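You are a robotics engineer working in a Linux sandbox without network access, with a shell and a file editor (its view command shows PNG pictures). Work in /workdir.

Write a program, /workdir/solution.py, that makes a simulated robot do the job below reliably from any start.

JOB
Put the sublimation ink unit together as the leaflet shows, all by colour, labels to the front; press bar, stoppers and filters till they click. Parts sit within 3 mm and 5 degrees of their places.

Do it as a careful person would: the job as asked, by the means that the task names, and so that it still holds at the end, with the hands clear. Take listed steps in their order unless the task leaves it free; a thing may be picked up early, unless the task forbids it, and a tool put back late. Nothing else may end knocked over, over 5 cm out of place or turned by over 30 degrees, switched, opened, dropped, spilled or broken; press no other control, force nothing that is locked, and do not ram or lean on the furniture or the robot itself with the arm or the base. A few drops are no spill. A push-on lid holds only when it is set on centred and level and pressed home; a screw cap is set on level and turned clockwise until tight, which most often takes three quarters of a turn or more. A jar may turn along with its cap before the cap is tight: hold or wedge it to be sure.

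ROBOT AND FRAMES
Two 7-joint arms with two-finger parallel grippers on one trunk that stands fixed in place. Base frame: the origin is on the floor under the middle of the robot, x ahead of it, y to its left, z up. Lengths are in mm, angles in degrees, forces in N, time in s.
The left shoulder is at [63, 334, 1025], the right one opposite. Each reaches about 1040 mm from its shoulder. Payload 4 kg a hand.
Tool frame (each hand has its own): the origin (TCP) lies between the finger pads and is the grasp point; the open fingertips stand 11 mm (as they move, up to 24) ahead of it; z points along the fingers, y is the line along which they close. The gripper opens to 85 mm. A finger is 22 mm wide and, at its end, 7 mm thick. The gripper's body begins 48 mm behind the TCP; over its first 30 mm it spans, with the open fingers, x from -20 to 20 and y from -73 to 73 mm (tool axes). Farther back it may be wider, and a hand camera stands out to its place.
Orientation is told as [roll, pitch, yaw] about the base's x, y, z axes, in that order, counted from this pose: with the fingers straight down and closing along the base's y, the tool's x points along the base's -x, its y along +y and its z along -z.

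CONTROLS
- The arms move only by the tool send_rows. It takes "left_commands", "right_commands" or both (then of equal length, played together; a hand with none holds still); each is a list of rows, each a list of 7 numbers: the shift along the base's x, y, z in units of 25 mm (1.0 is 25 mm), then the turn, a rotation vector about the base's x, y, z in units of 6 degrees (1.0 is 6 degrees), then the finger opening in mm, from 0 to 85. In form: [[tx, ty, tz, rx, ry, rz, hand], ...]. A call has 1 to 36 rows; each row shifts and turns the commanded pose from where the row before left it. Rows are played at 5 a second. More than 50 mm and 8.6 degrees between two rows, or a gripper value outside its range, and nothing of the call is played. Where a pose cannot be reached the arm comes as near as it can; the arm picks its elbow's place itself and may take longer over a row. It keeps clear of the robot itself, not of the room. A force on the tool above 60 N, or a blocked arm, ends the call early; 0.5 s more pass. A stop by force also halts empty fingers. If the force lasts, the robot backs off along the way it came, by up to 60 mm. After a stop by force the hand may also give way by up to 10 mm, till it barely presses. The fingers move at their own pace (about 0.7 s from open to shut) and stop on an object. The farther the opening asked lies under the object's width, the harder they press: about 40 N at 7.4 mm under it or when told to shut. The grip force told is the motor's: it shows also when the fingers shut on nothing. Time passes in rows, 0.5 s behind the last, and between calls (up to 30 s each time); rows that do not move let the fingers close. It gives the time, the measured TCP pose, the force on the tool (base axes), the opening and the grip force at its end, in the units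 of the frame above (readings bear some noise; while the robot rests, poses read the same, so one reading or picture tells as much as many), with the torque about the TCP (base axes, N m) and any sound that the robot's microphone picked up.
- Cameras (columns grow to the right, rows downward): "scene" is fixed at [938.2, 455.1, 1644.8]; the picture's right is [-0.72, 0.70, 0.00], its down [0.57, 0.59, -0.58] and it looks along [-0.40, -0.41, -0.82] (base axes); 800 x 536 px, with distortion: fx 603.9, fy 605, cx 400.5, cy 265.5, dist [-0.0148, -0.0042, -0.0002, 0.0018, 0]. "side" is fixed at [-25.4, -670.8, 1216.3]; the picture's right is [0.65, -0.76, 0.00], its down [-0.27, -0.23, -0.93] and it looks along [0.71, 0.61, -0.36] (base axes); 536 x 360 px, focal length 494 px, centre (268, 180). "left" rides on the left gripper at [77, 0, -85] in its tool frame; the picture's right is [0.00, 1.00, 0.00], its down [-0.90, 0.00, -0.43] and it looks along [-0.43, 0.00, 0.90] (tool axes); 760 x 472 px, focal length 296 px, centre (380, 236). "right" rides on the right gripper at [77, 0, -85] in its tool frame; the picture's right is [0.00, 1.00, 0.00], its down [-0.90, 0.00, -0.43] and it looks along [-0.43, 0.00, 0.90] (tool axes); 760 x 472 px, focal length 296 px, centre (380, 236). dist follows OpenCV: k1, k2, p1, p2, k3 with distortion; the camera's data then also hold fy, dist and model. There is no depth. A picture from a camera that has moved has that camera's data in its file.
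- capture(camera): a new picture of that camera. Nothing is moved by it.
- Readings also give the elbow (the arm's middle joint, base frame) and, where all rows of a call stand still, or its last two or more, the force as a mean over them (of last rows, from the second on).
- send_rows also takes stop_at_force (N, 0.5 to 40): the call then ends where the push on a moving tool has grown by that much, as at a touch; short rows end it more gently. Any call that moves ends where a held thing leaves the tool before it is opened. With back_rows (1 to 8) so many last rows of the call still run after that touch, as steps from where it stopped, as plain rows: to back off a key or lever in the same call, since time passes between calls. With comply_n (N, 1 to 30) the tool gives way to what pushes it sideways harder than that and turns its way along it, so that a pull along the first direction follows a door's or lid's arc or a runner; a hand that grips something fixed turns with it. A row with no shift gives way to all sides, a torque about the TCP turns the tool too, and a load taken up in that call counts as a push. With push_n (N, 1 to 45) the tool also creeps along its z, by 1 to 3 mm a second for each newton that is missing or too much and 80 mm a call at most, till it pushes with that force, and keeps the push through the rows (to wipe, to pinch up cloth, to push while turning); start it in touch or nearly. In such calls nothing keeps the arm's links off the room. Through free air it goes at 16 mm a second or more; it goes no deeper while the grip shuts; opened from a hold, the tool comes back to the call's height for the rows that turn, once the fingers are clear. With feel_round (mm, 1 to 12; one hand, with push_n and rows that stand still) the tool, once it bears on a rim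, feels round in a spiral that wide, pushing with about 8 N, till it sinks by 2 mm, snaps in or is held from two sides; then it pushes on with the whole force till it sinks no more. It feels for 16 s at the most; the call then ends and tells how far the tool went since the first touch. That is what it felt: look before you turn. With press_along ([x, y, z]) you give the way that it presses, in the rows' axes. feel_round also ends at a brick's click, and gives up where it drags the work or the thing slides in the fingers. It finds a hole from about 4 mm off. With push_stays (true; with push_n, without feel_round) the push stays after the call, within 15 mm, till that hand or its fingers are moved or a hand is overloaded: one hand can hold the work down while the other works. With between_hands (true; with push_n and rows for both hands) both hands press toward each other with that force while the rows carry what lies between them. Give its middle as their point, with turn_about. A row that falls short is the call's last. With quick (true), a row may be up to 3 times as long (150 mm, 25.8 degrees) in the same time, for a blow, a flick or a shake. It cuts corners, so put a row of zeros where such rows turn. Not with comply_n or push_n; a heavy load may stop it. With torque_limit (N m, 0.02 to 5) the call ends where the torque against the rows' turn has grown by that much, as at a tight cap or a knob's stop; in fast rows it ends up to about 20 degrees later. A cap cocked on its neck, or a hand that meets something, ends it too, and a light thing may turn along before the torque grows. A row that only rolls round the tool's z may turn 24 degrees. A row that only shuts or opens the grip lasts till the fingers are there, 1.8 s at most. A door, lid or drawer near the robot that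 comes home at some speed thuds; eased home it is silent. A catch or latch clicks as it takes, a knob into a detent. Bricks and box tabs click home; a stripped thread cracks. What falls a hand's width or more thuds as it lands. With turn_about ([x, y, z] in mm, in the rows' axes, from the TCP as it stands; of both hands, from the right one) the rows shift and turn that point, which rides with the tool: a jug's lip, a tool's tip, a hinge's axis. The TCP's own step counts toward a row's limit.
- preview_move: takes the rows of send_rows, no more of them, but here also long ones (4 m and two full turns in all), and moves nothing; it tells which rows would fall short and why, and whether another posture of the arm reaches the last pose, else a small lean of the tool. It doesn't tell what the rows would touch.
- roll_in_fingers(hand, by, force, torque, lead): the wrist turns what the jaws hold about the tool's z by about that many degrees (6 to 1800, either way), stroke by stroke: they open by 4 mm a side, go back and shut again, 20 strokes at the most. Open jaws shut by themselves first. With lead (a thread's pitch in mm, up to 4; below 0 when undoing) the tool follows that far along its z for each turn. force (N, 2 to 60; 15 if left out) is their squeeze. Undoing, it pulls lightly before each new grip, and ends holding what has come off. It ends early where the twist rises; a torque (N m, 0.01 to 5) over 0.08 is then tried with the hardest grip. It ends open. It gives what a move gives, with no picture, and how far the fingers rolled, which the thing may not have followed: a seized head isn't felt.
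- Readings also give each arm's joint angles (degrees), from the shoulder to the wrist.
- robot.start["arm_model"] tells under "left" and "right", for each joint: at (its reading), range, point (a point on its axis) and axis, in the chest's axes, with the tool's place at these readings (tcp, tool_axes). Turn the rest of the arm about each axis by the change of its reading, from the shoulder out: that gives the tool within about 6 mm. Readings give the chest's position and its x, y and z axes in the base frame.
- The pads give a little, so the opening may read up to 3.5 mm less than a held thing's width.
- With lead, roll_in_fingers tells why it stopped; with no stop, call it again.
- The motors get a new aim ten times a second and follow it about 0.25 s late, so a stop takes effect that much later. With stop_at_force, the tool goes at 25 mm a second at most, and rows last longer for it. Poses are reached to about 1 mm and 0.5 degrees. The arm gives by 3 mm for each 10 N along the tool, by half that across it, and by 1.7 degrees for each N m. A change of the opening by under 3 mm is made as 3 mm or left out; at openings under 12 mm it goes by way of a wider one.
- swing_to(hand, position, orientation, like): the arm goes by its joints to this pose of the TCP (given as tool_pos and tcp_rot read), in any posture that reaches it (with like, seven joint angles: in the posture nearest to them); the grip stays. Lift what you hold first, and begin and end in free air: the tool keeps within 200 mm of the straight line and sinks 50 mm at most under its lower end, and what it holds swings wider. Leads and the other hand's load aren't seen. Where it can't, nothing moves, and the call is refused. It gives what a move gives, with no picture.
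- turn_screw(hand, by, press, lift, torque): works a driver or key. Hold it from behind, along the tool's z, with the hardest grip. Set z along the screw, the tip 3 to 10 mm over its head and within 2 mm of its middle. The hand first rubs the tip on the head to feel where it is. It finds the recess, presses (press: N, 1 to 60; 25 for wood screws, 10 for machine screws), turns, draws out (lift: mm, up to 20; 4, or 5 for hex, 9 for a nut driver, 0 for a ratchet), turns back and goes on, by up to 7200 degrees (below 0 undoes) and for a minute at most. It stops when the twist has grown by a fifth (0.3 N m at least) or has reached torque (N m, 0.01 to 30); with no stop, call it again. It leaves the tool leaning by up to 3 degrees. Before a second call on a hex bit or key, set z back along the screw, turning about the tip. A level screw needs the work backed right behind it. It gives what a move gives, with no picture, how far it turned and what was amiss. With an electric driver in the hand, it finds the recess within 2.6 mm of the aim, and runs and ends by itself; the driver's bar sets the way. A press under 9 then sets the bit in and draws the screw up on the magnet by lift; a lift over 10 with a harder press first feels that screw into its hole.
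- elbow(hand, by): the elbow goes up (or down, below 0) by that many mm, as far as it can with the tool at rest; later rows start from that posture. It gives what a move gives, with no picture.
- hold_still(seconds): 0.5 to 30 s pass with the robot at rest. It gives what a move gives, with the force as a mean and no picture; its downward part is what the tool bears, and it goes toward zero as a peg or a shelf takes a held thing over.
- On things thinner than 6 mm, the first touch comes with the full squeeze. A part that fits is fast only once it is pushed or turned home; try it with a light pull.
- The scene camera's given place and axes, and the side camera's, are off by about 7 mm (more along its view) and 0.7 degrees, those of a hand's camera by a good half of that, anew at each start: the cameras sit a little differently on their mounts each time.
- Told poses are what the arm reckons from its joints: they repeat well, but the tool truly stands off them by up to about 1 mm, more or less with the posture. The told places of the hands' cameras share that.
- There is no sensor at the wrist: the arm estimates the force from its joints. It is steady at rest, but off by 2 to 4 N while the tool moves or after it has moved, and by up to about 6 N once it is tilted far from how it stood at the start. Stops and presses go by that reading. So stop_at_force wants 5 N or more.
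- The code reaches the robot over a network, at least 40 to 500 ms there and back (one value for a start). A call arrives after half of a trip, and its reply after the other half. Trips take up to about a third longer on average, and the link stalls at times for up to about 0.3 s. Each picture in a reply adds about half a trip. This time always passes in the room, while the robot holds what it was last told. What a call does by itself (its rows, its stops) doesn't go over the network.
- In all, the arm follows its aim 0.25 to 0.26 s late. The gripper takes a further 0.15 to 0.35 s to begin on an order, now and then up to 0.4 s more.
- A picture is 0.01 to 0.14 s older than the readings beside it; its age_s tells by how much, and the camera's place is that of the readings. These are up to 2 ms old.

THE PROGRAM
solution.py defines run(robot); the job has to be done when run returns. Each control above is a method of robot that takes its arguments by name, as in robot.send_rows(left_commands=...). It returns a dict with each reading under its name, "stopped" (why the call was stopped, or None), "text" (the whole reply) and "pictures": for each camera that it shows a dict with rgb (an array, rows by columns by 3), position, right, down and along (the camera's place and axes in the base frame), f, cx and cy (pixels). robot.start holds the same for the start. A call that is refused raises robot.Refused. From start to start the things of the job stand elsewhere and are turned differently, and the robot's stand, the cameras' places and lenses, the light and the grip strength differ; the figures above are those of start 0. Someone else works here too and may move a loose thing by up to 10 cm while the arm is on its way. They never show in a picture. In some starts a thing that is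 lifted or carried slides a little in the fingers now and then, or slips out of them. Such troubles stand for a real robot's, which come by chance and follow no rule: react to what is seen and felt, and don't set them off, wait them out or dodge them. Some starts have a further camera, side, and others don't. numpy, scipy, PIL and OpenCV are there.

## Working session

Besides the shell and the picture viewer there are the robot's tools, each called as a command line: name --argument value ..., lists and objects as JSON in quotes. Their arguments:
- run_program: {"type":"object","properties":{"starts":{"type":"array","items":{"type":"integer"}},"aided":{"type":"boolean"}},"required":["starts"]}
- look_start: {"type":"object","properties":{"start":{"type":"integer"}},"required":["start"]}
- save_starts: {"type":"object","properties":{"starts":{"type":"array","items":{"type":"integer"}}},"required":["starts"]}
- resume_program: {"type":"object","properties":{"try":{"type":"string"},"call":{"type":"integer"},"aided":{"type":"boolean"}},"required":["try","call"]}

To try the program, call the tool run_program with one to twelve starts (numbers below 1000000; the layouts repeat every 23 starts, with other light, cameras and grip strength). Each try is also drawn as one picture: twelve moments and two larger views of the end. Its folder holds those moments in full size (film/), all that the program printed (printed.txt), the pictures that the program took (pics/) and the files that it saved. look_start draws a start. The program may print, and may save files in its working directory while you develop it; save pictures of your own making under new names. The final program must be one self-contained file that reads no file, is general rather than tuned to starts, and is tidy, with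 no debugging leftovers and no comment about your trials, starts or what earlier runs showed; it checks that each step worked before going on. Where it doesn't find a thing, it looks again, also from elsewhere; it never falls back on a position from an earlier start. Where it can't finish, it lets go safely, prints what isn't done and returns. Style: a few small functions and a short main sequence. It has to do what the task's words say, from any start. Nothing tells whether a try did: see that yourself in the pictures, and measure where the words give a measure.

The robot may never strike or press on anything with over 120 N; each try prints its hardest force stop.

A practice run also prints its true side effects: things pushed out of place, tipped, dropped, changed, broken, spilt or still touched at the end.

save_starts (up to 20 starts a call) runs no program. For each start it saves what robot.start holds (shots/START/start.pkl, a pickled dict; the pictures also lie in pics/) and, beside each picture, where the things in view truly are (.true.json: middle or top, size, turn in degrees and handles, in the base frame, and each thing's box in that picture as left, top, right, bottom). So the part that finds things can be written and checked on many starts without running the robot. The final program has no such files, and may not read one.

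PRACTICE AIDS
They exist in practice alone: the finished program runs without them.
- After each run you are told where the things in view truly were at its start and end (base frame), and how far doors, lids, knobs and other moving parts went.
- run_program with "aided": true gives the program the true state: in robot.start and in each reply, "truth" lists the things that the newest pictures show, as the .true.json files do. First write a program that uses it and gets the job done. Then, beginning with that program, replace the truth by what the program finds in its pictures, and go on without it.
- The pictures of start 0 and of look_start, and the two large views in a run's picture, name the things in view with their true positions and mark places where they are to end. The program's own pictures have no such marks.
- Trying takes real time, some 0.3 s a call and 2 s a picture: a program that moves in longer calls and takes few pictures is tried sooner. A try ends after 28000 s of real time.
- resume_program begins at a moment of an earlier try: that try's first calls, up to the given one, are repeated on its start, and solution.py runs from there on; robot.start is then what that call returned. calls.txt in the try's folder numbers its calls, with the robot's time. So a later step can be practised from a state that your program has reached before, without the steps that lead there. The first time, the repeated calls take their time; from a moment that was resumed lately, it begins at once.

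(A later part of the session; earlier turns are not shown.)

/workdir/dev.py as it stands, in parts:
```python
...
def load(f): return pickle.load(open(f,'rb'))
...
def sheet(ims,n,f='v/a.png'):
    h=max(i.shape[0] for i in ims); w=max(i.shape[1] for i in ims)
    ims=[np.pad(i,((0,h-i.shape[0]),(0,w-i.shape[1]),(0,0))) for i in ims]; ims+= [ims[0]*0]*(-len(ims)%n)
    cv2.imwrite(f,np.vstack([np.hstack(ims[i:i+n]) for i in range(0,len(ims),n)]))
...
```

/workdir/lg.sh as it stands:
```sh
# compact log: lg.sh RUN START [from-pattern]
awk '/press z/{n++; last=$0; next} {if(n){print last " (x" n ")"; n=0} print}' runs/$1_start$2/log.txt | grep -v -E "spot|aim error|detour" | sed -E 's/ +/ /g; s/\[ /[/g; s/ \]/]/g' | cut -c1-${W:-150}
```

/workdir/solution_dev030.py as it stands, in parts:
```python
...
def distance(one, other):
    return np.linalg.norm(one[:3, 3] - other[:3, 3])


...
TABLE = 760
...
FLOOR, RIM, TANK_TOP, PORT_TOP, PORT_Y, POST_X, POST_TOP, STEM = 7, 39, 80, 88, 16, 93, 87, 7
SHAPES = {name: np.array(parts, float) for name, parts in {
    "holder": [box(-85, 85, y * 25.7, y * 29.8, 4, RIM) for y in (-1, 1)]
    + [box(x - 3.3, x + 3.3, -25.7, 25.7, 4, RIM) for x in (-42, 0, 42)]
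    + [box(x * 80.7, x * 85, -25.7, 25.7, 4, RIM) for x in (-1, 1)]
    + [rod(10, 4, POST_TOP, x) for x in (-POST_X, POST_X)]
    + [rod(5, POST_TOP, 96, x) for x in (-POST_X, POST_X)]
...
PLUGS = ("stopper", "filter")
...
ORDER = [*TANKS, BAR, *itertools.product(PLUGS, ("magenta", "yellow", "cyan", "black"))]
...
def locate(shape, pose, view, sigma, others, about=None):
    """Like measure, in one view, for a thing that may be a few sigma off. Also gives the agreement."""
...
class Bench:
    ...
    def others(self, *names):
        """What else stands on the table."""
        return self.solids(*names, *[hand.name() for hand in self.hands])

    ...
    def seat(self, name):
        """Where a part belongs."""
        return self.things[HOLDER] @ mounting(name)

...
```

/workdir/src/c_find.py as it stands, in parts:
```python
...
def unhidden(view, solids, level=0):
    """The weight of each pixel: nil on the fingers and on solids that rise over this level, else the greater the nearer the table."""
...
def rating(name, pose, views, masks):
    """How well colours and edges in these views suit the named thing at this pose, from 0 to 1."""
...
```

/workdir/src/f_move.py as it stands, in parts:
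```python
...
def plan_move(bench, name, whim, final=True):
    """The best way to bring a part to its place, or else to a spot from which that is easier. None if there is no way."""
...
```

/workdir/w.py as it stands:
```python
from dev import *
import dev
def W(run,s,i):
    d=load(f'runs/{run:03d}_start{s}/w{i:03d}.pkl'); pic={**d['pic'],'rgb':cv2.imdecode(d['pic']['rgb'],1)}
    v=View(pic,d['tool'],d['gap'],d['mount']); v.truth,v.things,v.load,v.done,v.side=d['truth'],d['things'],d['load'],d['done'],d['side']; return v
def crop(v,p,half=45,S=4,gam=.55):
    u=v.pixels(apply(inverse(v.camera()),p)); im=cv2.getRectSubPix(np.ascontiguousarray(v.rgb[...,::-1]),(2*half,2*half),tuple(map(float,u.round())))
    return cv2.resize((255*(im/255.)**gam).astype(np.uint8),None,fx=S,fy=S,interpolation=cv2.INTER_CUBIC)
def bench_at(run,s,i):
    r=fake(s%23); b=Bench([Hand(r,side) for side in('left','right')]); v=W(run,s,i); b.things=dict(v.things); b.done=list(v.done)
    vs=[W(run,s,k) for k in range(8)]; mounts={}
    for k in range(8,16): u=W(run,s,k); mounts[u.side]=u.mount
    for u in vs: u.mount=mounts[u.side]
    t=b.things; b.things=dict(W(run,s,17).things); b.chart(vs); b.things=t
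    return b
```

```bash
cd /workdir && W=140 sh lg.sh 036 179 | cut -c1-140 | head -50; echo; W=140 sh lg.sh 036 188 | grep -A22 "black tank plan" | head -40
```

```text
 w18 inspect yellow filter | 0.39 [738. -23.6 768.5] yaw -16.9 z [0.96, -0.29, 0.0]
yellow filter plan left cost 26.7 17 6 lean 100 tilt 14>10 [564.7 32.9 768.5] t 218
 w19 sighting yellow filter | 0.57 [737.4 -22.7 768.1] yaw -17.4 z [0.95, -0.3, 0.0] moved [-0.6 0.7 -0.4] 0.5
 w22 inspect cyan tank | 0.77 [552.9 244.7 760.] yaw -88.0 z [0.0, 0.0, 1.0]
cyan tank plan left cost 1.5 50 12 lean 0 tilt 0>0 final t 342
 w23 sighting cyan tank | 0.83 [552.9 244.8 759.4] yaw -87.6 z [0.0, 0.0, 1.0] moved [-0.1 0.1 -0.6] 0.4
TROUBLE cyan tank it slipped out of the fingers
 w26 inspect cyan tank | 0.81 [551.8 245. 760.] yaw -87.8 z [0.0, 0.0, 1.0]
cyan tank plan left cost 1.9 50 12 lean 27 tilt 27>27 final t 398
 w27 sighting cyan tank | 0.81 [551.9 244.8 759.] yaw -87.9 z [0.0, 0.0, 1.0] moved [0.1 -0.2 -1.] 0.1
 w28 hold cyan tank | 0.76 [690.2 133.2 864.7] yaw -89.4 z [-0.0, -0.01, 1.0] moved [-0.4 -0.7 -0.4] 0.5
 w28 sighting holder | 0.43 [690.3 69.6 759.5] yaw -89.8 z [0.0, 0.0, 1.0] moved [-0.4 -1.2 -0.5] 0.1
TROUBLE cyan tank it slipped out of the fingers
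 w47 inspect cyan tank | 0.08 [866.5 144.3 785.] yaw 177.0 z [-0.05, -1.0, 0.0] | 0.05 | 0.03
 w50 inspect cyan tank | 0.10 [889. 144.6 785.] yaw -6.3 z [-0.11, -0.99, 0.0] | 0.09 | 0.08
 w53 inspect cyan tank | 0.10 [865.7 43.4 785.] yaw 167.6 z [0.21, 0.98, 0.0] | 0.10 | 0.08
TROUBLE cyan tank the cyan tank was not found
 w56 inspect cyan tank | 0.07 [873.8 146.6 785.] yaw -5.2 z [-0.09, -1.0, 0.0] | 0.06 | 0.05
TROUBLE cyan tank the cyan tank was not found
 w75 inspect cyan tank | 0.10 [859.7 32.2 785.] yaw 175.0 z [0.09, 1.0, 0.0] | 0.08 | 0.06
 w78 inspect cyan tank | 0.11 [868.9 145.4 785.] yaw -5.2 z [-0.09, -1.0, 0.0] | 0.10 | 0.08
 w81 inspect cyan tank | 0.09 [869. 146.8 785.] yaw -5.6 z [-0.1, -1.0, 0.0] | 0.08 | 0.05
TROUBLE cyan tank the cyan tank was not found
 w84 inspect cyan tank | 0.11 [869.8 30.2 785.] yaw 173.4 z [0.12, 0.99, 0.0] | 0.09 | 0.06
 w87 inspect cyan tank | 0.07 [740.5 103.9 777.] yaw 179.2 z [1.0, -0.01, 0.0] | 0.06 | 0.04
TROUBLE cyan tank the cyan tank was not found
 w106 inspect cyan tank | 0.11 [677.3 135.2 785.] yaw 0.1 z [0.0, -1.0, 0.0] | 0.07 | 0.05
 w109 inspect cyan tank | 0.16 [884.5 31.5 777.] yaw -97.4 z [0.13, 0.99, 0.0] | 0.08 | 0.07
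 w112 inspect cyan tank | 0.15 [680.6 -14.4 785.] yaw -176.5 z [-0.06, 1.0, 0.0] | 0.08 | 0.07
TROUBLE cyan tank there is no way to take it
 w115 inspect cyan tank | 0.10 [880.5 130.6 785.] yaw 174.3 z [-0.1, -1.0, 0.0] | 0.09 | 0.07
 w118 inspect cyan tank | 0.05 [739.8 115. 777.] yaw -1.4 z [1.0, -0.02, 0.0] | 0.03 | 0.03
TROUBLE cyan tank the cyan tank was not found

black tank plan left cost 8.3 34 12 lean 27 tilt 27>27 final t 547
 w48 sighting black tank | 0.78 [630.1 321.4 759.9] yaw 6.5 z [0.0, 0.0, 1.0] moved [0.6 -0.1 -0.1] 0.1
TROUBLE black tank it slipped out of the fingers
 w51 inspect black tank | 0.39 [637.9 267.6 785.] yaw -173.5 z [0.11, -0.99, 0.0] | 0.37 | 0.36
black tank plan right cost 9.8 34 12 lean 35 tilt 55>35 final t 594
 w52 sighting black tank | 0.67 [638.1 264.1 784.5] yaw -174.3 z [0.1, -1.0, 0.0] moved [-0.4 -3.6 -0.5] 0.8
 w53 hold black tank | 0.66 [780.6 2.7 862.3] yaw -92.9 z [0.01, 0.0, 1.0] moved [0.4 -3. -2.] 0.9
 w53 sighting holder | 0.65 [782.6 65.9 760.6] yaw -92.8 z [0.0, 0.0, 1.0] moved [-1.6 -2.6 0.6] 0.5
 w54 hold black tank | 0.60 [778.9 2.9 806.9] yaw -92.9 z [0.0, -0.0, 1.0] moved [-0.6 0.2 -1.1] 0.2
 w54 sighting holder | 0.63 [782.5 65.8 760.5] yaw -92.8 z [0.0, 0.0, 1.0] moved [-0.1 -0.1 0.5] 0.0
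 sunk to -1.6 [2.9 -0.3 -3.8]
 w55 sighting black tank | 0.61 [781.5 2.6 766.5] yaw -92.5 z [0.0, 0.0, 1.0] moved [2.1 -0.3 -0.5] 0.3
 w58 inspect bar | 0.83 [636.1 102.8 760.] yaw -67.8 z [0.0, 0.0, 1.0] | 0.83 | 0.39
bar plan right cost 1.7 22 12 lean 65 tilt 65>65 final t 680
 w59 sighting bar | 0.76 [634.3 102.3 758.9] yaw -68.0 z [0.0, 0.0, 1.0] moved [-1.8 -0.6 -1.1] 0.2
 w60 hold bar | 0.75 [782.3 65.4 893.3] yaw 87.0 z [-0.01, -0.01, 1.0] moved [-0.3 -0.7 3.1] 0.9
 w60 sighting holder | 0.74 [782.2 68.5 759.4] yaw -92.9 z [0.0, 0.0, 1.0] moved [-0.3 2.8 -0.6] 0.1
 w61 hold bar | 0.70 [782.5 69.1 862.2] yaw 87.6 z [-0.01, -0.01, 1.0] moved [0.1 0.1 -0.6] 0.9
 w61 sighting holder | 0.59 [782. 68.3 759.6] yaw -92.6 z [0.0, 0.0, 1.0] moved [-0.2 -0.3 -0.4] 0.3
 sunk to 3.4 [-1.2 -1.7 0.5]
 press z -2.3 aim -26.9 [-11. -6.4 21.7] snap drift 0.1 (x9)
 w64 inspect magenta stopper | 0.47 [714.4 -64. 767.] yaw -145.4 z [-0.82, -0.57, 0.0] | 0.17 | 0.16
magenta stopper plan right cost 4.5 14 12 lean 90 tilt 0>90 final t 775
 w65 sighting magenta stopper | 0.54 [714.2 -64.4 767.7] yaw -147.1 z [-0.84, -0.54, 0.0] moved [-0.3 -0.2 0.7] 1.7
 REFUSED [37.3 66.5 -0.7 34.5 -41.1 8.6 -52.9] [45.6 69.1 0. 39.9 -62.8 -34.5 -85.5]
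 w66 hold magenta stopper | 0.56 [766.8 87.7 889.7] yaw 67.6 z [-0.0, 0.01, 1.0] moved [-0.2 -2.4 -0.3] 0.6
 w66 sighting holder | 0.61 [782.4 67.3 760.] yaw -92.2 z [0.0, 0.0, 1.0] moved [0.4 -0.9 -0.] 0.4
```

```bash
cd /workdir && export OMP_NUM_THREADS=1 OPENBLAS_NUM_THREADS=1 && dmesg 2>/dev/null | tail -5; cat /sys/fs/cgroup/memory.events /sys/fs/cgroup/memory.peak /sys/fs/cgroup/memory.max 2>/dev/null; ls -la --time-style=full-iso runs/036_start*/log.txt | awk '{print $7,$9}'; ls -la --time-style=full-iso runs/036_start*/w000.pkl | awk '{print $7,$9}'; cat > k65.py <<'E'
from w import *
import resource
def rss(): return resource.getrusage(0).ru_maxrss/1024
print('start',rss())
b=bench_at(36,177,18); print('bench',rss())
t=time.time(); p=plan_move(b,('filter','yellow'),0,False); print(time.time()-t,rss(),p and p.cost)
E
python k65.py
```

```text
06:27:40.273455808 runs/036_start177/log.txt
07:09:53.785342031 runs/036_start178/log.txt
07:02:21.105362361 runs/036_start179/log.txt
06:49:10.781397853 runs/036_start180/log.txt
07:05:51.253352923 runs/036_start181/log.txt
07:31:21.141284218 runs/036_start182/log.txt
07:06:51.693350209 runs/036_start183/log.txt
07:06:31.669351108 runs/036_start184/log.txt
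07:45:55.925244932 runs/036_start185/log.txt
07:04:19.321357052 runs/036_start186/log.txt
07:35:07.617274047 runs/036_start187/log.txt
07:35:17.765273591 runs/036_start188/log.txt
06:20:41.538345358 runs/036_start177/w000.pkl
06:21:56.325017498 runs/036_start178/w000.pkl
06:21:19.245472920 runs/036_start179/w000.pkl
06:20:41.637255944 runs/036_start180/w000.pkl
06:21:59.145471128 runs/036_start181/w000.pkl
06:20:40.268139238 runs/036_start182/w000.pkl
06:21:56.593690129 runs/036_start183/w000.pkl
06:21:56.876467708 runs/036_start184/w000.pkl
06:20:40.164489427 runs/036_start185/w000.pkl
06:21:21.718620595 runs/036_start186/w000.pkl
06:21:18.815055228 runs/036_start187/w000.pkl
06:21:20.100060579 runs/036_start188/w000.pkl
start 89.0234375
bench 188.23046875
6.364827394485474 455.7109375 17.99426276613669
```

```bash
cd /workdir && export OMP_NUM_THREADS=1 OPENBLAS_NUM_THREADS=1 && grep -E "^w(2[3-9]|30) " runs/036_start179/moves.txt | grep " l " | cut -c1-130 | sed -n '1,12p;30,50p'; W=140 sh lg.sh 036 182 | grep -A14 "magenta stopper plan" | head -30; cat > k60.py <<'E'
from w import *
def full(r,s,i): return (255*(W(r,s,i).rgb[...,::-1]/255.)**.7).astype(np.uint8)
import glob
def nearest(r,s,p,lo,hi,k=2):
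    c=[]
    for f in sorted(glob.glob(f'runs/{r:03d}_start{s}/w*.pkl'))[lo:hi]:
        d=load(f); q=np.array(d['pic']['position']); c.append((np.linalg.norm(q-p),int(f[-7:-4])))
    return [i for _,i in sorted(c)[:k]]
ims=[full(36,179,i) for i in (28,46)]
I=nearest(36,182,[755,29,900],75,200,6); print(I)
ims.append(np.hstack([crop(W(36,182,i),[755,29,770],45,4) for i in I[:2]])); ims.append(np.hstack([crop(W(36,182,i),[755,29,770],45,4) for i in I[2:4]]))
sheet(ims,2)
E
python k60.py
```

```text
w23 l t 348.7 p [473.6 288.3 955.1] aim-p [-0.4  0.4  0.2] F [ 0.6 -2.3 -1. ] gap 62.4 ff 0.1 q [6, 7, -2, 125, 9, 24, -16] 
w23 l t 355.1 p [552.6 243.2 934.8] aim-p [0.1 0.2 0.4] F [-1.2 -0.2  0.2] gap 62.4 ff 0.1 q [10, 31, 1, 85, 0, 64, 78] 
w23 l t 357.6 p [552.7 244.2 884.6] aim-p [0.2 0.5 0.5] F [-1.  -1.   0.9] gap 62.4 ff 0.0 q [10, 35, 0, 89, 0, 56, 78] 
w24 l t 360.7 p [552.9 244.1 864.8] aim-p [-0.   0.7 -0.3] F [-0.2 -1.   0.1] gap 62.4 ff 0.1 q [10, 36, 0, 91, 0, 53, 78] 
w24 l t 363.2 p [553.4 244.7 833.8] aim-p [-0.5  0.1  0.7] F [-1.3 -0.1  0.8] gap 62.0 ff 0.0 q [10, 39, 0, 92, 0, 48, 78] 
w24 l t 365.2 p [553.4 244.4 834.3] aim-p [-0.5  0.4  0.2] F [-1.1 -0.5  1.5] gap 50.0 ff 31.1 q [10, 39, 0, 92, 0, 49, 78] 
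w24 l t 367.0 p [552.3 244.6 885. ] aim-p [0. 0. 0.] F [-1.1 -1.3 -1.7] gap 41.2 ff 0.0 q [10, 35, 0, 90, 0, 56, 78] {'stopped': '
w24 l t 368.4 p [552.4 244.6 884.6] aim-p [-0.1  0.   0.4] F [-1.3 -1.4 -1.6] gap 41.2 ff 0.0 q [10, 35, 0, 89, 0, 56, 78] 
w24 l t 370.2 p [552.4 244.6 884.7] aim-p [-0.1  0.   0.3] F [-1.2 -1.4 -1.9] gap 47.2 ff 0.1 q [10, 35, 0, 89, 0, 56, 78] 
w24 l t 372.1 p [552.4 244.4 935.1] aim-p [-0.1  0.2 -0.1] F [-0.2 -1.3 -0.9] gap 47.2 ff 0.1 q [9, 31, -1, 85, 0, 64, 78] 
w24 l t 374.2 p [551.7 244.7 934.9] aim-p [ 0.6 -0.1  0.1] F [-0.1 -1.8 -0.7] gap 85.2 ff 0.1 q [9, 31, -1, 85, 0, 63, 78] 
w24 l t 382.4 p [480.4 183.2 954.9] aim-p [-0.6  0.2  0.2] F [ 0.4 -0.2  0.2] gap 85.2 ff 0.1 q [28, 11, 1, 119, 23, 29, -45] 
w28 l t 427.0 p [690.4 141.8 942.9] aim-p [-0.1  0.3 -0.2] F [-1.8 -1.4 -1.4] gap 50.0 ff 31.1 q [4, 51, 0, 53, -28, 76, -88] 
w29 l t 430.8 p [690.4 141.9 884.4] aim-p [0. 0. 0.] F [-1.9 -0.7  0.1] gap 41.2 ff 0.1 q [4, 54, -1, 58, -29, 69, -84] {'stopped'
w29 l t 432.2 p [690.3 141.9 884.2] aim-p [0.1 0.  0.2] F [-2.  -0.8  0.2] gap 41.2 ff 0.1 q [4, 54, -1, 58, -29, 69, -84] 
w29 l t 434.2 p [690.3 141.9 884.2] aim-p [0.1 0.  0.2] F [-2.1 -0.7  0.1] gap 47.2 ff 0.1 q [4, 54, -1, 58, -29, 69, -84] 
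w29 l t 436.1 p [690.4 142.1 934.1] aim-p [ 0.  -0.2  0.3] F [-1.4 -0.3 -0.4] gap 47.2 ff 0.1 q [4, 51, 0, 54, -28, 75, -87] 
w29 l t 438.5 p [690.5 142.1 934.2] aim-p [-0.1 -0.2  0.2] F [-1.4 -0.3 -0.1] gap 85.2 ff 0.1 q [4, 51, 0, 54, -28, 75, -87] 
w29 l t 442.0 p [ 617.8  227.7 1023.2] aim-p [ 0.3  0.2 -0.4] F [-0.8 -2.2 -0.6] gap 85.2 ff 0.0 q [3, 27, -1, 78, -13, 62, -46] 
w29 l t 446.1 p [ 514.1  306.7 1080.8] aim-p [0.4 0.  0.3] F [ 0.5 -1.4 -0.5] gap 85.2 ff 0.1 q [2, 2, -2, 103, 2, 48, -5] 
w29 l t 447.5 p [ 514.2  308.1 1080.8] aim-p [ 0.5 -0.   0.4] F [ 0.  -2.  -0.5] gap 85.2 ff 0.1 q [1, 2, -2, 103, 2, 48, -5] 
w30 l t 450.1 p [ 514.2  308.  1080.9] aim-p [0.5 0.1 0.3] F [ 0.1 -1.7 -0.5] gap 85.2 ff 0.1 q [1, 2, -2, 103, 2, 48, -5] 
w30 l t 452.6 p [ 616.   325.9 1086.9] aim-p [-0.  -0.2  0.1] F [-2.  -1.   0.3] gap 85.2 ff 0.0 q [0, 21, -1, 75, 1, 66, -1] 
w30 l t 454.2 p [ 615.7  327.3 1087.1] aim-p [ 0.4 -0.2 -0.1] F [-1.6 -1.   0.8] gap 85.2 ff 0.0 q [0, 21, -1, 75, 0, 66, 0] 
magenta stopper plan right cost 3.7 14 12 lean 90 tilt 0>90 final t 891
 w84 sighting magenta stopper | 0.58 [527.3 -214. 768.1] yaw -140.6 z [-0.77, -0.63, 0.0] moved [-0.7 0.1 1.1] 0.4
TROUBLE magenta stopper it slipped out of the fingers
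 w87 inspect magenta stopper
 w90 inspect magenta stopper | 0.07 [817.8 227.5 767.] yaw -2.2 z [1.0, -0.04, 0.0] | 0.05 | 0.03
 w93 inspect magenta stopper | 0.01 [667.1 -175.1 779.] yaw 105.3 z [-0.26, 0.96, 0.0] | 0.00
 w96 inspect magenta stopper | 0.03 [684.1 -75.2 807.5] yaw 103.0 z [-0.22, 0.97, 0.0] | 0.01 | -0.02
 w99 inspect magenta stopper | 0.03 [730.6 20.2 854.] yaw -46.5 z [0.69, -0.73, 0.0] | 0.03 | 0.02
TROUBLE magenta stopper the magenta stopper was not found
 w118 inspect magenta stopper | 0.06 [754.1 26.1 767.] yaw 78.9 z [0.19, 0.98, 0.0] | 0.06 | 0.04
 w121 inspect magenta stopper | 0.08 [753.7 34.7 767.] yaw -91.0 z [-0.02, -1.0, 0.0] | 0.07 | 0.06
 w124 inspect magenta stopper | 0.07 [758.3 33.6 767.] yaw -119.0 z [-0.49, -0.87, 0.0] | 0.07 | 0.06
 w127 inspect magenta stopper | 0.02 [667.2 -174.8 779.] yaw 106.3 z [-0.28, 0.96, 0.0] | 0.01 | 0.00
 w130 inspect magenta stopper | 0.03 [684.1 -76.7 807.5] yaw 98.4 z [-0.15, 0.99, 0.0] | 0.01 | -0.03
 w133 inspect magenta stopper | 0.04 [751.4 -0.1 854.] yaw 150.4 z [-0.87, 0.49, 0.0] | 0.03 | 0.03
[88, 143, 182, 181, 140, 160]
```

View /workdir/v/a.png

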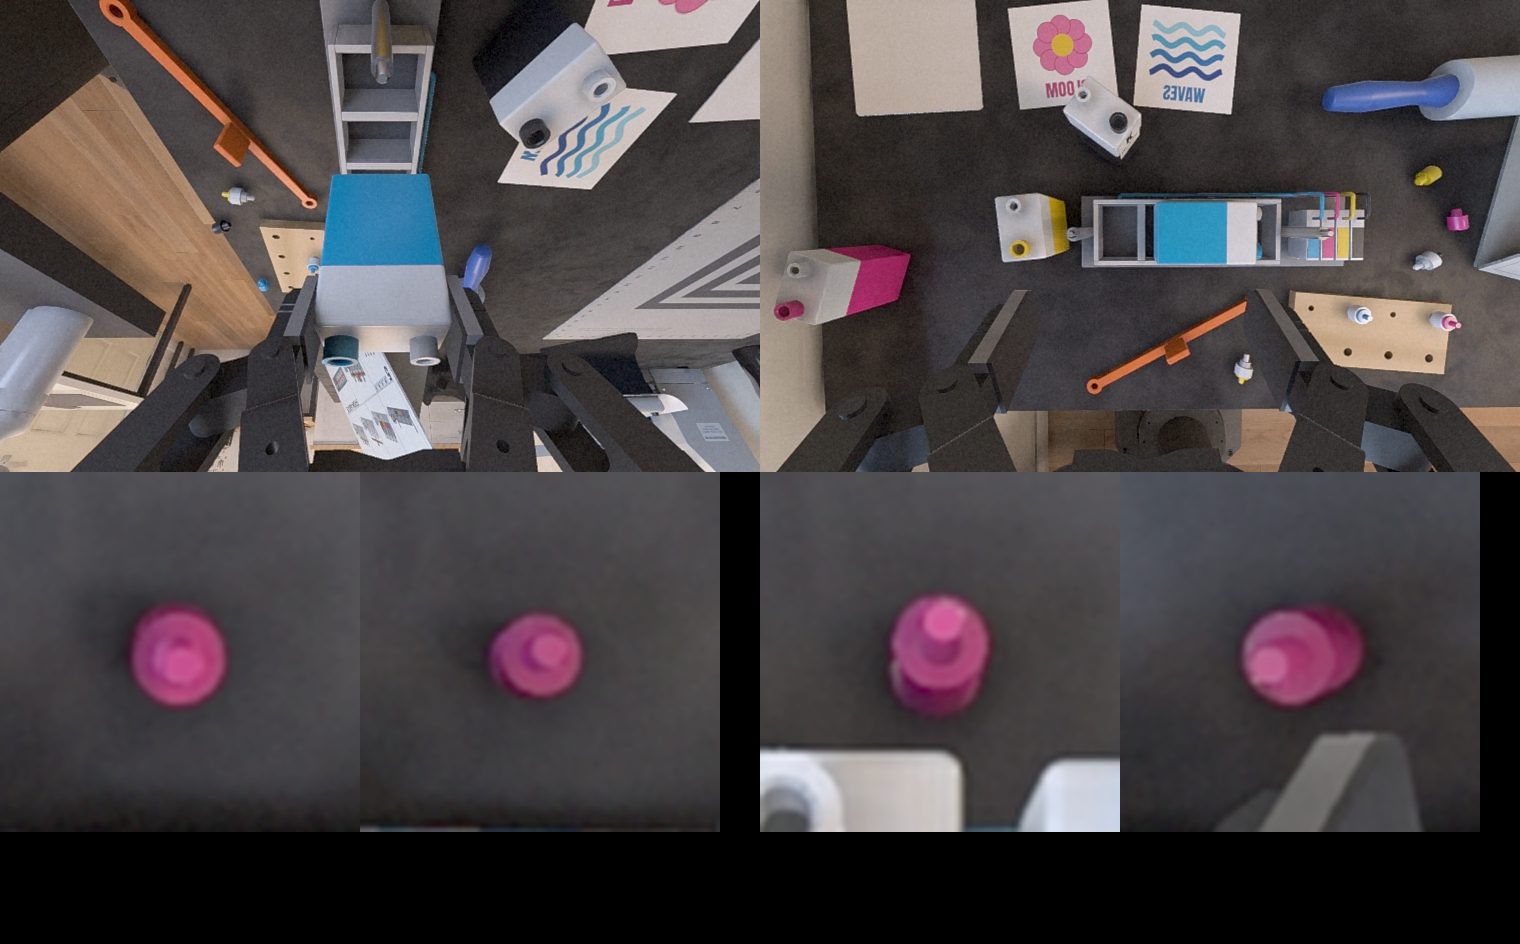

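```bash
cd /workdir && export OMP_NUM_THREADS=1 OPENBLAS_NUM_THREADS=1 && W=130 sh lg.sh 036 187 | grep -A12 "yellow stopper plan" | head -16; grep -n -B9 "left the tool\|slip" runs/036_start187/moves.txt | cut -c1-170 | tail -8;  echo; W=130 sh lg.sh 036 185 | grep -B3 -A3 "TROUBLE" | grep -v "^--" | head -90
```

```text
yellow stopper plan left cost 10.7 14 12 lean 80 tilt 14>80 final t 968
 w71 sighting yellow stopper | 0.62 [701.4 174.5 767.9] yaw 161.1 z [-0.95, 0.32, 0.0] moved [0.4 0.9 0.9] 0.2
 w72 hold yellow stopper | 0.47 [802.1 78.4 890.1] yaw 11.0 z [0.0, -0.01, 1.0] moved [0.9 -0.7 -0.1] 0.5
 w72 sighting holder | 0.69 [785.4 59.9 758.7] yaw 91.1 z [0.0, 0.0, 1.0] moved [-0.1 1.6 -1.3] 0.2
 w73 hold yellow stopper | 0.53 [800.7 81.3 861.1] yaw 11.0 z [0.01, -0.05, 1.0] moved [-0.1 -0.1 -0.9] 2.7
 w73 sighting holder | 0.64 [785.2 59.7 758.2] yaw 91.2 z [0.0, 0.0, 1.0] moved [-0.3 -0.2 -1.8] 0.1
TROUBLE yellow stopper it slipped out of the fingers
 w76 inspect yellow stopper
 w79 inspect yellow stopper | 0.01 [828.8 164.1 767.] yaw -61.1 z [0.48, -0.88, 0.0] | 0.00
 w82 inspect yellow stopper
 w85 inspect yellow stopper | 0.04 [779.8 201.1 807.5] yaw -3.5 z [1.0, -0.06, 0.0] | 0.02 | 0.01
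 w88 inspect yellow stopper | 0.07 [793.8 55.3 854.] yaw 72.1 z [0.31, 0.95, 0.0]
TROUBLE yellow stopper the yellow stopper was not found
364-w72 l t 1025.2 p [679.3 186.2 949.5] aim-p [ 0.5 -0.3 -0.1] F [ 1.7 -0.4 -3. ] gap 12.5 ff 26.1 q [9, 43, 3, 62, -15, 67, -164] 
365-w72 l t 1031.5 p [698.2 121.9 919.2] aim-p [-0.4 -0.1 -0.3] F [1.4 2.3 0.3] gap 12.5 ff 25.7 q [4, 53, 2, 56, -38, 72, -71] 
366-w72 l t 1037.5 p [738.8  86.2 925.5] aim-p [ 0.2  0.1 -0.2] F [-0.2  0.5 -0.3] gap 12.5 ff 25.3 q [-1, 63, 1, 50, -61, 76, 23] 
367-w72 l t 1043.6 p [797.3 100.9 954.6] aim-p [-0.2  0.  -0. ] F [ 1.4 -0.1 -3.3] gap 12.5 ff 26.0 q [-7, 73, -2, 44, -81, 80, 115] 
368-w72 l t 1045.2 p [796.9 101.5 914.6] aim-p [-0.1  0.5 -0.3] F [-1.2  1.3 -2.3] gap 12.5 ff 24.9 q [-6, 76, -1, 43, -82, 80, 118] 
369-w73 l t 1048.6 p [795.7 104.4 886.3] aim-p [ 0.   0.2 -0.4] F [-1.   1.1 -1. ] gap 12.7 ff 26.4 q [-7, 79, -2, 42, -83, 80, 120] 
370-w74 l t 1052.8 p [795.8 105.1 879. ] aim-p [-0.4  0.1  1.2] F [-0.5  1.1 -0.1] gap 12.7 ff 27.0 q [-8, 82, -3, 41, -84, 81, 122] 
371:w74 l t 1054.7 p [795.5 106.  866.7] aim-p [0. 0. 0.] F [-1.8  3.  -1.9] gap 4.4 ff 1.2 q [-8, 83, -3, 41, -84, 81, 123] {'stopped': 'stopped in row 2 (left hand): th

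 w58 inspect yellow stopper | 0.49 [540.7 -165.4 767.] yaw -168.7 z [-0.98, -0.2, 0.0]
yellow stopper plan left cost 3.8 14 12 lean 90 tilt 0>90 final t 645
 w59 sighting yellow stopper | 0.03 [533.1 -171.4 765.2] yaw -170.5 z [-0.99, -0.16, 0.0] moved [-7.6 -5.7 -1.8] 1.8
TROUBLE yellow stopper the yellow stopper is not where it was
 w62 inspect yellow stopper | 0.55 [555.9 -288.6 767.] yaw 177.0 z [-1.0, 0.05, 0.0] | -0.00
yellow stopper plan left cost 3.9 14 12 lean 27 tilt 63>27 final t 704
TROUBLE yellow stopper there is no free way
 w81 inspect yellow stopper | 0.43 [556.2 -288.5 767.] yaw 176.9 z [-1.0, 0.05, 0.0]
yellow stopper plan left cost 4.0 14 12 lean 27 tilt 63>27 final t 915
TROUBLE yellow stopper there is no free way
 w84 inspect yellow stopper | 0.44 [556.1 -288.6 767.] yaw 177.2 z [-1.0, 0.05, 0.0]
yellow stopper plan left cost 4.0 14 12 lean 27 tilt 63>27 final t 961
TROUBLE yellow stopper there is no free way
 w103 inspect yellow stopper | 0.46 [556. -288.6 767.] yaw 177.1 z [-1.0, 0.05, 0.0]
yellow stopper plan left cost 3.9 14 12 lean 27 tilt 63>27 final t 1212
TROUBLE yellow stopper there is no free way
 w106 inspect yellow stopper | 0.40 [556.2 -288.4 767.] yaw 176.8 z [-1.0, 0.06, 0.0]
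yellow stopper plan left cost 4.2 14 12 lean 35 tilt 55>35 final t 1257
 w107 sighting yellow stopper | 0.59 [554.8 -289.4 767.5] yaw 176.8 z [-1.0, 0.06, 0.0] moved [-1.5 -1. 0.5] 0.1
 w123 inspect magenta filter | 0.47 [744.6 -70.4 768.5] yaw -62.9 z [0.46, -0.89, 0.0] | 0.16 | 0.14
magenta filter plan right cost 22.9 17 6 lean 80 tilt 14>10 [592.1 121.2 768.5] t 1527
 w124 sighting magenta filter | 0.57 [746.4 -69. 768.] yaw -63.1 z [0.45, -0.89, 0.0] moved [1.8 1.4 -0.5] 0.2
TROUBLE magenta filter it slipped out of the fingers
 w127 inspect magenta filter
 w130 inspect magenta filter | 0.20 [658.4 101.4 778.6] yaw -2.5 z [-0.84, 0.04, -0.54] | 0.15 | 0.06
magenta filter plan right cost 16.7 17 12 lean 65 tilt 58>25 [581.6 244.9 768.5] t 1628
 w131 sighting magenta filter | 0.35 [657. 102.8 778.5] yaw -1.9 z [-0.84, 0.03, -0.54] moved [-1.5 1.2 -0.1] 0.5
TROUBLE magenta filter the magenta filter is not where it was
 w150 inspect magenta filter | 0.16 [657.9 102.4 768.5] yaw -179.2 z [-1.0, -0.01, 0.0] | 0.16 | 0.12
 w153 inspect magenta filter
 w156 inspect magenta filter | 0.07 [697.9 -78.6 819.1] yaw -70.6 z [-0.28, 0.79, -0.54] | 0.06 | 0.06
 w161 inspect magenta filter | 0.08 [827.6 265.7 762.1] yaw -98.0 z [-0.12, -0.87, 0.47] | 0.08 | 0.05
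 w164 inspect magenta filter | 0.14 [829. 222.7 768.5] yaw -87.6 z [0.04, -1.0, 0.0] | 0.12 | 0.11
 w167 inspect magenta filter
TROUBLE magenta filter the magenta filter was not found
 w170 inspect magenta filter | 0.27 [658.2 100. 768.5] yaw 172.5 z [-0.99, 0.13, 0.0] | 0.22 | 0.11
magenta filter plan right cost 12.2 17 12 lean 27 tilt 63>27 [620.7 -61.1 767.5] t 2045
 w171 sighting magenta filter | 0.32 [660.2 102.8 768.] yaw 178.2 z [-1.0, 0.03, 0.0] moved [2. 1.3 -0.5] 5.7
TROUBLE magenta filter the magenta filter is not where it was
 w190 inspect magenta filter | 0.19 [657.4 104. 778.6] yaw 6.7 z [-0.83, -0.1, -0.54] | 0.18
 w193 inspect magenta filter
 w196 inspect magenta filter | 0.11 [696.9 -41.6 802.6] yaw -101.5 z [-0.18, -0.87, 0.47] | 0.11 | 0.10
 w207 inspect magenta filter
magenta filter plan right cost 17.8 17 12 lean 65 tilt 58>25 [581.6 244.9 768.5] t 2414
 w208 sighting magenta filter | 0.30 [658.8 103.4 778.8] yaw 0.2 z [-0.84, -0.0, -0.54] moved [1.2 0.8 0.2] 5.5
TROUBLE magenta filter the magenta filter is not where it was
 w211 inspect magenta filter | 0.27 [658. 99.3 768.5] yaw 170.6 z [-0.99, 0.16, 0.0] | 0.23 | 0.11
magenta filter plan right cost 12.3 17 12 lean 27 tilt 63>27 [620.8 -60.9 767.5] t 2473
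 w212 sighting magenta filter | 0.32 [660.4 102.5 767.7] yaw 177.6 z [-1.0, 0.04, 0.0] moved [2.2 1.4 -0.8] 7.1
TROUBLE magenta filter the magenta filter is not where it was
 w231 inspect magenta filter | 0.22 [658.5 104. 768.5] yaw -174.5 z [-1.0, -0.1, 0.0] | 0.21 | 0.19
magenta filter plan right cost 13.0 17 12 lean 65 tilt 25>65 [619.9 -19.2 767.5] t 2678
 w232 sighting magenta filter | 0.48 [660.9 106.1 769.3] yaw -178.9 z [-1.0, -0.02, 0.0] moved [2.3 3.3 0.8] 4.4
 miss 14.4 True
 w236 hold magenta filter | 0.24 [617. -10.2 806.4] yaw 74.7 z [0.01, -0.0, 1.0] moved [0.3 0. -0.3] 0.5
 w236 sighting block | 0.85 [601.1 -74.9 759.5] yaw -85.5 z [0.0, 0.0, 1.0] moved [0.1 0.1 -0.5] 0.0
TROUBLE magenta filter it has shifted in the fingers
 w254 inspect magenta filter | 0.44 [589.4 128.2 778.6] yaw 0.4 z [-0.84, -0.01, -0.54] | 0.16
magenta filter plan right cost 16.1 17 12 lean 65 tilt 58>25 [581.6 244.9 768.5] t 2943
 w255 sighting magenta filter | 0.61 [589.7 128.9 778.2] yaw 0.1 z [-0.84, -0.0, -0.54] moved [0.3 0.7 -0.4] 0.2
```

```bash
cd /workdir && export OMP_NUM_THREADS=1 OPENBLAS_NUM_THREADS=1 && cat > k66.py <<'E'
import glob,re,collections
import numpy as np
G=collections.defaultdict(list)
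for f in sorted(glob.glob('runs/0[23]*_start*/moves.txt')):
    if int(f[5:8])<29: continue
    cur={}
    for l in open(f):
        m=re.match(r'w(\d+) (\w) t ([\d.]+) p \[(.*?)\].*gap ([\d.]+) ff ([\d.]+)',l)
        if not m: continue
        s=m[2]; gap=float(m[5]); ff=float(m[6]); p=np.array(m[4].split(),float)
        if s not in cur and ff>15 and gap>3: cur[s]=dict(g=gap,n=0,t=float(m[3]),ff=ff,gs=[])
        elif s in cur:
            c=cur[s]; c['n']+=1
            if ff<10:
                slip=gap<c['g']-2
                G[14 if c['g']<15.2 else 17 if c['g']<19 else 'other'].append((c['g'],slip,f[5:8]+f[14:-10],c['n'],float(m[3])-c['t'],p,c['ff'])); del cur[s]
for k in (14,17,'other'):
    g=G[k]
    if k!='other': print(k,sorted(collections.Counter(round(x[0]*2)/2 for x in g).items()))
    for x in g:
        if x[1]: print('   slip',x[0],x[2],'calls',x[3],'t %.0f'%x[4],x[5],x[6])
E
python k66.py
cat > k67.py <<'E'
from w import *
import collections
R=collections.defaultdict(list)
for s in (171,172,173,174,175,176):
    fs=sorted(glob.glob(f'runs/035_start{s}/w*.pkl')); n=len(fs)
    b=bench_at(35,s,n-1); vs=[W(35,s,i) for i in range(n-3,n)]
    for name in ORDER: R[name[0],name[1]=='black','pos'].append(max(locate(SHAPES[name[0]],b.seat(name),v,(2,2,1.2,0,0,0 if name[0] in PLUGS else 2),b.others(name))[1] for v in vs))
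for k in sorted(R): print(k,np.round(np.sort(R[k]),2))
E
python k67.py
```

```text
14 [(6.0, 6), (12.5, 1), (13.5, 130), (14.0, 29), (14.5, 1)]
   slip 13.7 029130 calls 3 t 5 [536.6 240.3 936.5] 33.3
   slip 13.5 034137 calls 13 t 31 [646.7  -2.5 869.9] 24.3
   slip 6.0 036182 calls 1 t 2 [575.  108.3 854.7] 35.5
   slip 13.6 036182 calls 5 t 12 [ 762.6  156.1 1027.9] 23.5
   slip 12.5 036187 calls 9 t 33 [795.5 106.  866.7] 25.8
17 [(16.5, 193), (17.0, 8)]
   slip 16.4 032155 calls 2 t 3 [ 640.9 -134.   936.6] 19.7
   slip 16.3 035175 calls 1 t 2 [552.  210.1 831.5] 18.5
   slip 16.3 036185 calls 4 t 13 [607.4 103.5 939.3] 28.7
   slip 50.0 029130 calls 2 t 3 [533.6 380.7 994.5] 35.3
   slip 50.0 029130 calls 3 t 7 [633.7 365.9 913.7] 36.1
   slip 50.0 029134 calls 2 t 3 [534.8 312.6 993.8] 26.8
   slip 49.9 030141 calls 1 t 1 [798.4 336.8 887.3] 26.3
   slip 50.1 030154 calls 2 t 3 [778.9 149.1 997.9] 26.9
   slip 34.0 034135 calls 3 t 5 [ 686.9  251.8 1007.1] 30.3
   slip 19.5 034137 calls 5 t 10 [573.8 129.3 822. ] 29.3
   slip 50.0 036179 calls 1 t 2 [552.3 244.6 885. ] 31.1
   slip 50.0 036179 calls 5 t 13 [690.4 141.9 884.4] 30.6
   slip 34.1 036188 calls 1 t 2 [631.2 312.3 900.2] 25.2
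('bar', False, 'pos') [0.8 0.8 0.8 0.8 0.8 0.8]
('filter', False, 'pos') [0.6 0.6 0.6 0.6 0.6 0.7 0.7 0.7 0.7 0.7 0.7 0.7 0.7 0.7 0.7 0.7 0.8 0.8]
('filter', True, 'pos') [0.6 0.6 0.6 0.6 0.6 0.7]
('stopper', False, 'pos') [0.6 0.7 0.7 0.8 0.8 0.8 0.8 0.8 0.8 0.8 0.8 0.8 0.8 0.8 0.8 0.8 0.8 0.8]
('stopper', True, 'pos') [0.8 0.8 0.8 0.8 0.9 0.9]
('tank', False, 'pos') [0.6 0.7 0.7 0.7 0.7 0.7 0.7 0.7 0.7 0.7 0.8 0.8 0.8 0.8 0.8 0.8 0.8 0.8]
('tank', True, 'pos') [0.7 0.7 0.7 0.7 0.8 0.8]
```

```bash
cd /workdir && export OMP_NUM_THREADS=1 OPENBLAS_NUM_THREADS=1 && cat > k67.py <<'E'
from w import *
def test(r,s,I,names):
    b=bench_at(r,s,I[-1]); vs=[W(r,s,i) for i in I]
    for name in names:
        seat=b.seat(name); out=[]
        for v in vs:
            p,sc=locate(SHAPES[name[0]],seat,v,(2,2,1.2,0,0,0 if name[0] in PLUGS else 2),b.others(name)); out.append('%.2f/%.0f'%(sc,distance(p,seat)))
        masks=[unhidden(v,b.others(name),seat[2,3]-TABLE+STEM) for v in vs]
        print(s,name,out,'rating %.2f'%rating(name,seat,vs,masks))
test(36,182,[97,98,99],ORDER[5:])
test(36,187,[86,87,88],ORDER[5:])
test(36,179,[20,21,22],ORDER[:5])
test(35,171,[16,17,18],ORDER[:5])
E
python k67.py
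```

```text
182 ('stopper', 'magenta') ['0.53/5', '0.56/2', '0.57/3'] rating 0.11
182 ('stopper', 'yellow') ['0.45/3', '0.56/1', '0.40/5'] rating 0.16
182 ('stopper', 'cyan') ['0.43/6', '0.59/3', '0.57/2'] rating 0.18
182 ('stopper', 'black') ['0.48/4', '0.60/3', '0.37/5'] rating 0.21
182 ('filter', 'magenta') ['0.29/5', '0.21/9', '0.32/4'] rating 0.01
182 ('filter', 'yellow') ['0.35/3', '0.19/8', '0.19/6'] rating 0.00
182 ('filter', 'cyan') ['0.29/1', '0.10/7', '0.34/2'] rating 0.01
182 ('filter', 'black') ['0.41/2', '0.10/6', '0.17/2'] rating 0.08
187 ('stopper', 'magenta') ['0.59/4', '0.59/4', '0.59/2'] rating 0.14
187 ('stopper', 'yellow') ['0.54/3', '0.65/3', '0.72/3'] rating 0.40
187 ('stopper', 'cyan') ['0.42/5', '0.55/6', '0.51/6'] rating 0.03
187 ('stopper', 'black') ['0.29/8', '0.40/6', '0.53/3'] rating 0.17
187 ('filter', 'magenta') ['0.28/7', '0.22/5', '0.21/5'] rating -0.00
187 ('filter', 'yellow') ['0.18/3', '0.20/4', '0.31/5'] rating 0.00
187 ('filter', 'cyan') ['0.27/1', '0.25/6', '0.22/5'] rating 0.00
187 ('filter', 'black') ['0.16/3', '0.26/5', '0.30/6'] rating 0.01
179 ('tank', 'cyan') ['0.19/3', '0.16/11', '0.09/5'] rating 0.00
179 ('tank', 'magenta') ['0.13/3', '0.17/9', '0.24/13'] rating 0.01
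179 ('tank', 'yellow') ['0.05/5', '0.19/9', '0.12/7'] rating 0.00
179 ('tank', 'black') ['0.13/5', '0.13/10', '0.17/12'] rating -0.00
179 ('bar', None) ['0.38/6', '0.26/4', '0.00/0'] rating 0.00
171 ('tank', 'cyan') ['0.25/2', '0.26/8', '0.07/10'] rating -0.00
171 ('tank', 'magenta') ['0.03/5', '0.28/6', '0.13/7'] rating 0.00
171 ('tank', 'yellow') ['0.10/14', '0.42/8', '0.17/13'] rating 0.00
171 ('tank', 'black') ['0.01/12', '0.45/6', '0.05/11'] rating -0.00
171 ('bar', None) ['0.30/2', '0.22/9', '0.32/3'] rating 0.00
```

```bash
cd /workdir && grep -h "TROUBLE" runs/0{26,29,30,32,34,35,36}_start*/log.txt | sed -E 's/TROUBLE (\w+ )?(tank|bar|stopper|filter) //; s/the \w+ (tank|stopper|filter)/X/' | cut -c1-50 | sort | uniq -c | sort -rn; grep -h -A1 "   push " runs/0{26,29,30,32,34,35,36}_start*/log.txt | grep push | awk '{print $4,$6}' | tr '\n' ';'; echo; for f in runs/0{26,29,30,32,34,35,36}_start*/log.txt; do awk '/   push /{p=1; next} p&&/press z/{l=$0; next} p{print l; p=0; l=""}' $f; done | sed -E 's/ +/ /g' | cut -c1-70
```

```text
     46 X was not found
     35 X is not where it was
     24 it slipped out of the fingers
     11 the arm fell short
      7 there is no free way
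      7 the fingers did not close on it
      5 it did not go in
      4 TROUBLE  stopped (left hand): the arm was blocked 
      3 there is no way to take it
      3 TROUBLE  the arm fell short
      2 it tips over
      2 it is not in its place
      2 it has shifted in the fingers
      1 the holder is not where it was
      1 the fingers met something
0 2.0;0 1.9;0 2.0;0 2.0;0 1.0;0 1.8;0 1.3;0 1.4;0 1.0;12 1.5;0 1.9;0 2.0;24 3.3;12 1.8;
 press z -1.4 aim -20.0 [-8.7 1.8 24.8] snap drift 0.8
 press z -1.2 aim -20.0 [-7.1 0.9 22.7] snap drift 0.5
 press z -1.4 aim -20.0 [-5.8 1.5 22.8] snap drift 0.6
 press z -1.4 aim -17.5 [-7.7 1.9 20.1] snap drift 0.6
 press z -1.5 aim -20.0 [-5.2 -6.7 26.2] snap drift 0.6
 press z -1.4 aim -20.0 [-5.6 3.8 22.1] snap drift 0.4
 press z -1.1 aim -17.5 [-7.2 2.6 22.1] snap drift 0.2
 press z -1.3 aim -20.0 [-7.4 3.1 23.4] snap drift 0.5
 press z -1.4 aim -20.0 [-6.5 4.1 25.4] snap drift 0.4
 press z -1.6 aim -20.0 [-5.1 2.6 22.3] snap drift 0.9
 press z -1.3 aim -20.0 [-7. 2.1 22.8] snap drift 0.5
 press z -1.5 aim -17.5 [-7.6 2.8 22.4] snap drift 0.7
 press z -1.7 aim -25.0 [-9.3 -5.1 21.9] snap drift 0.4
 press z -2.0 aim -15.0 [-3.4 -0.6 15.5] snap drift 0.8
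```

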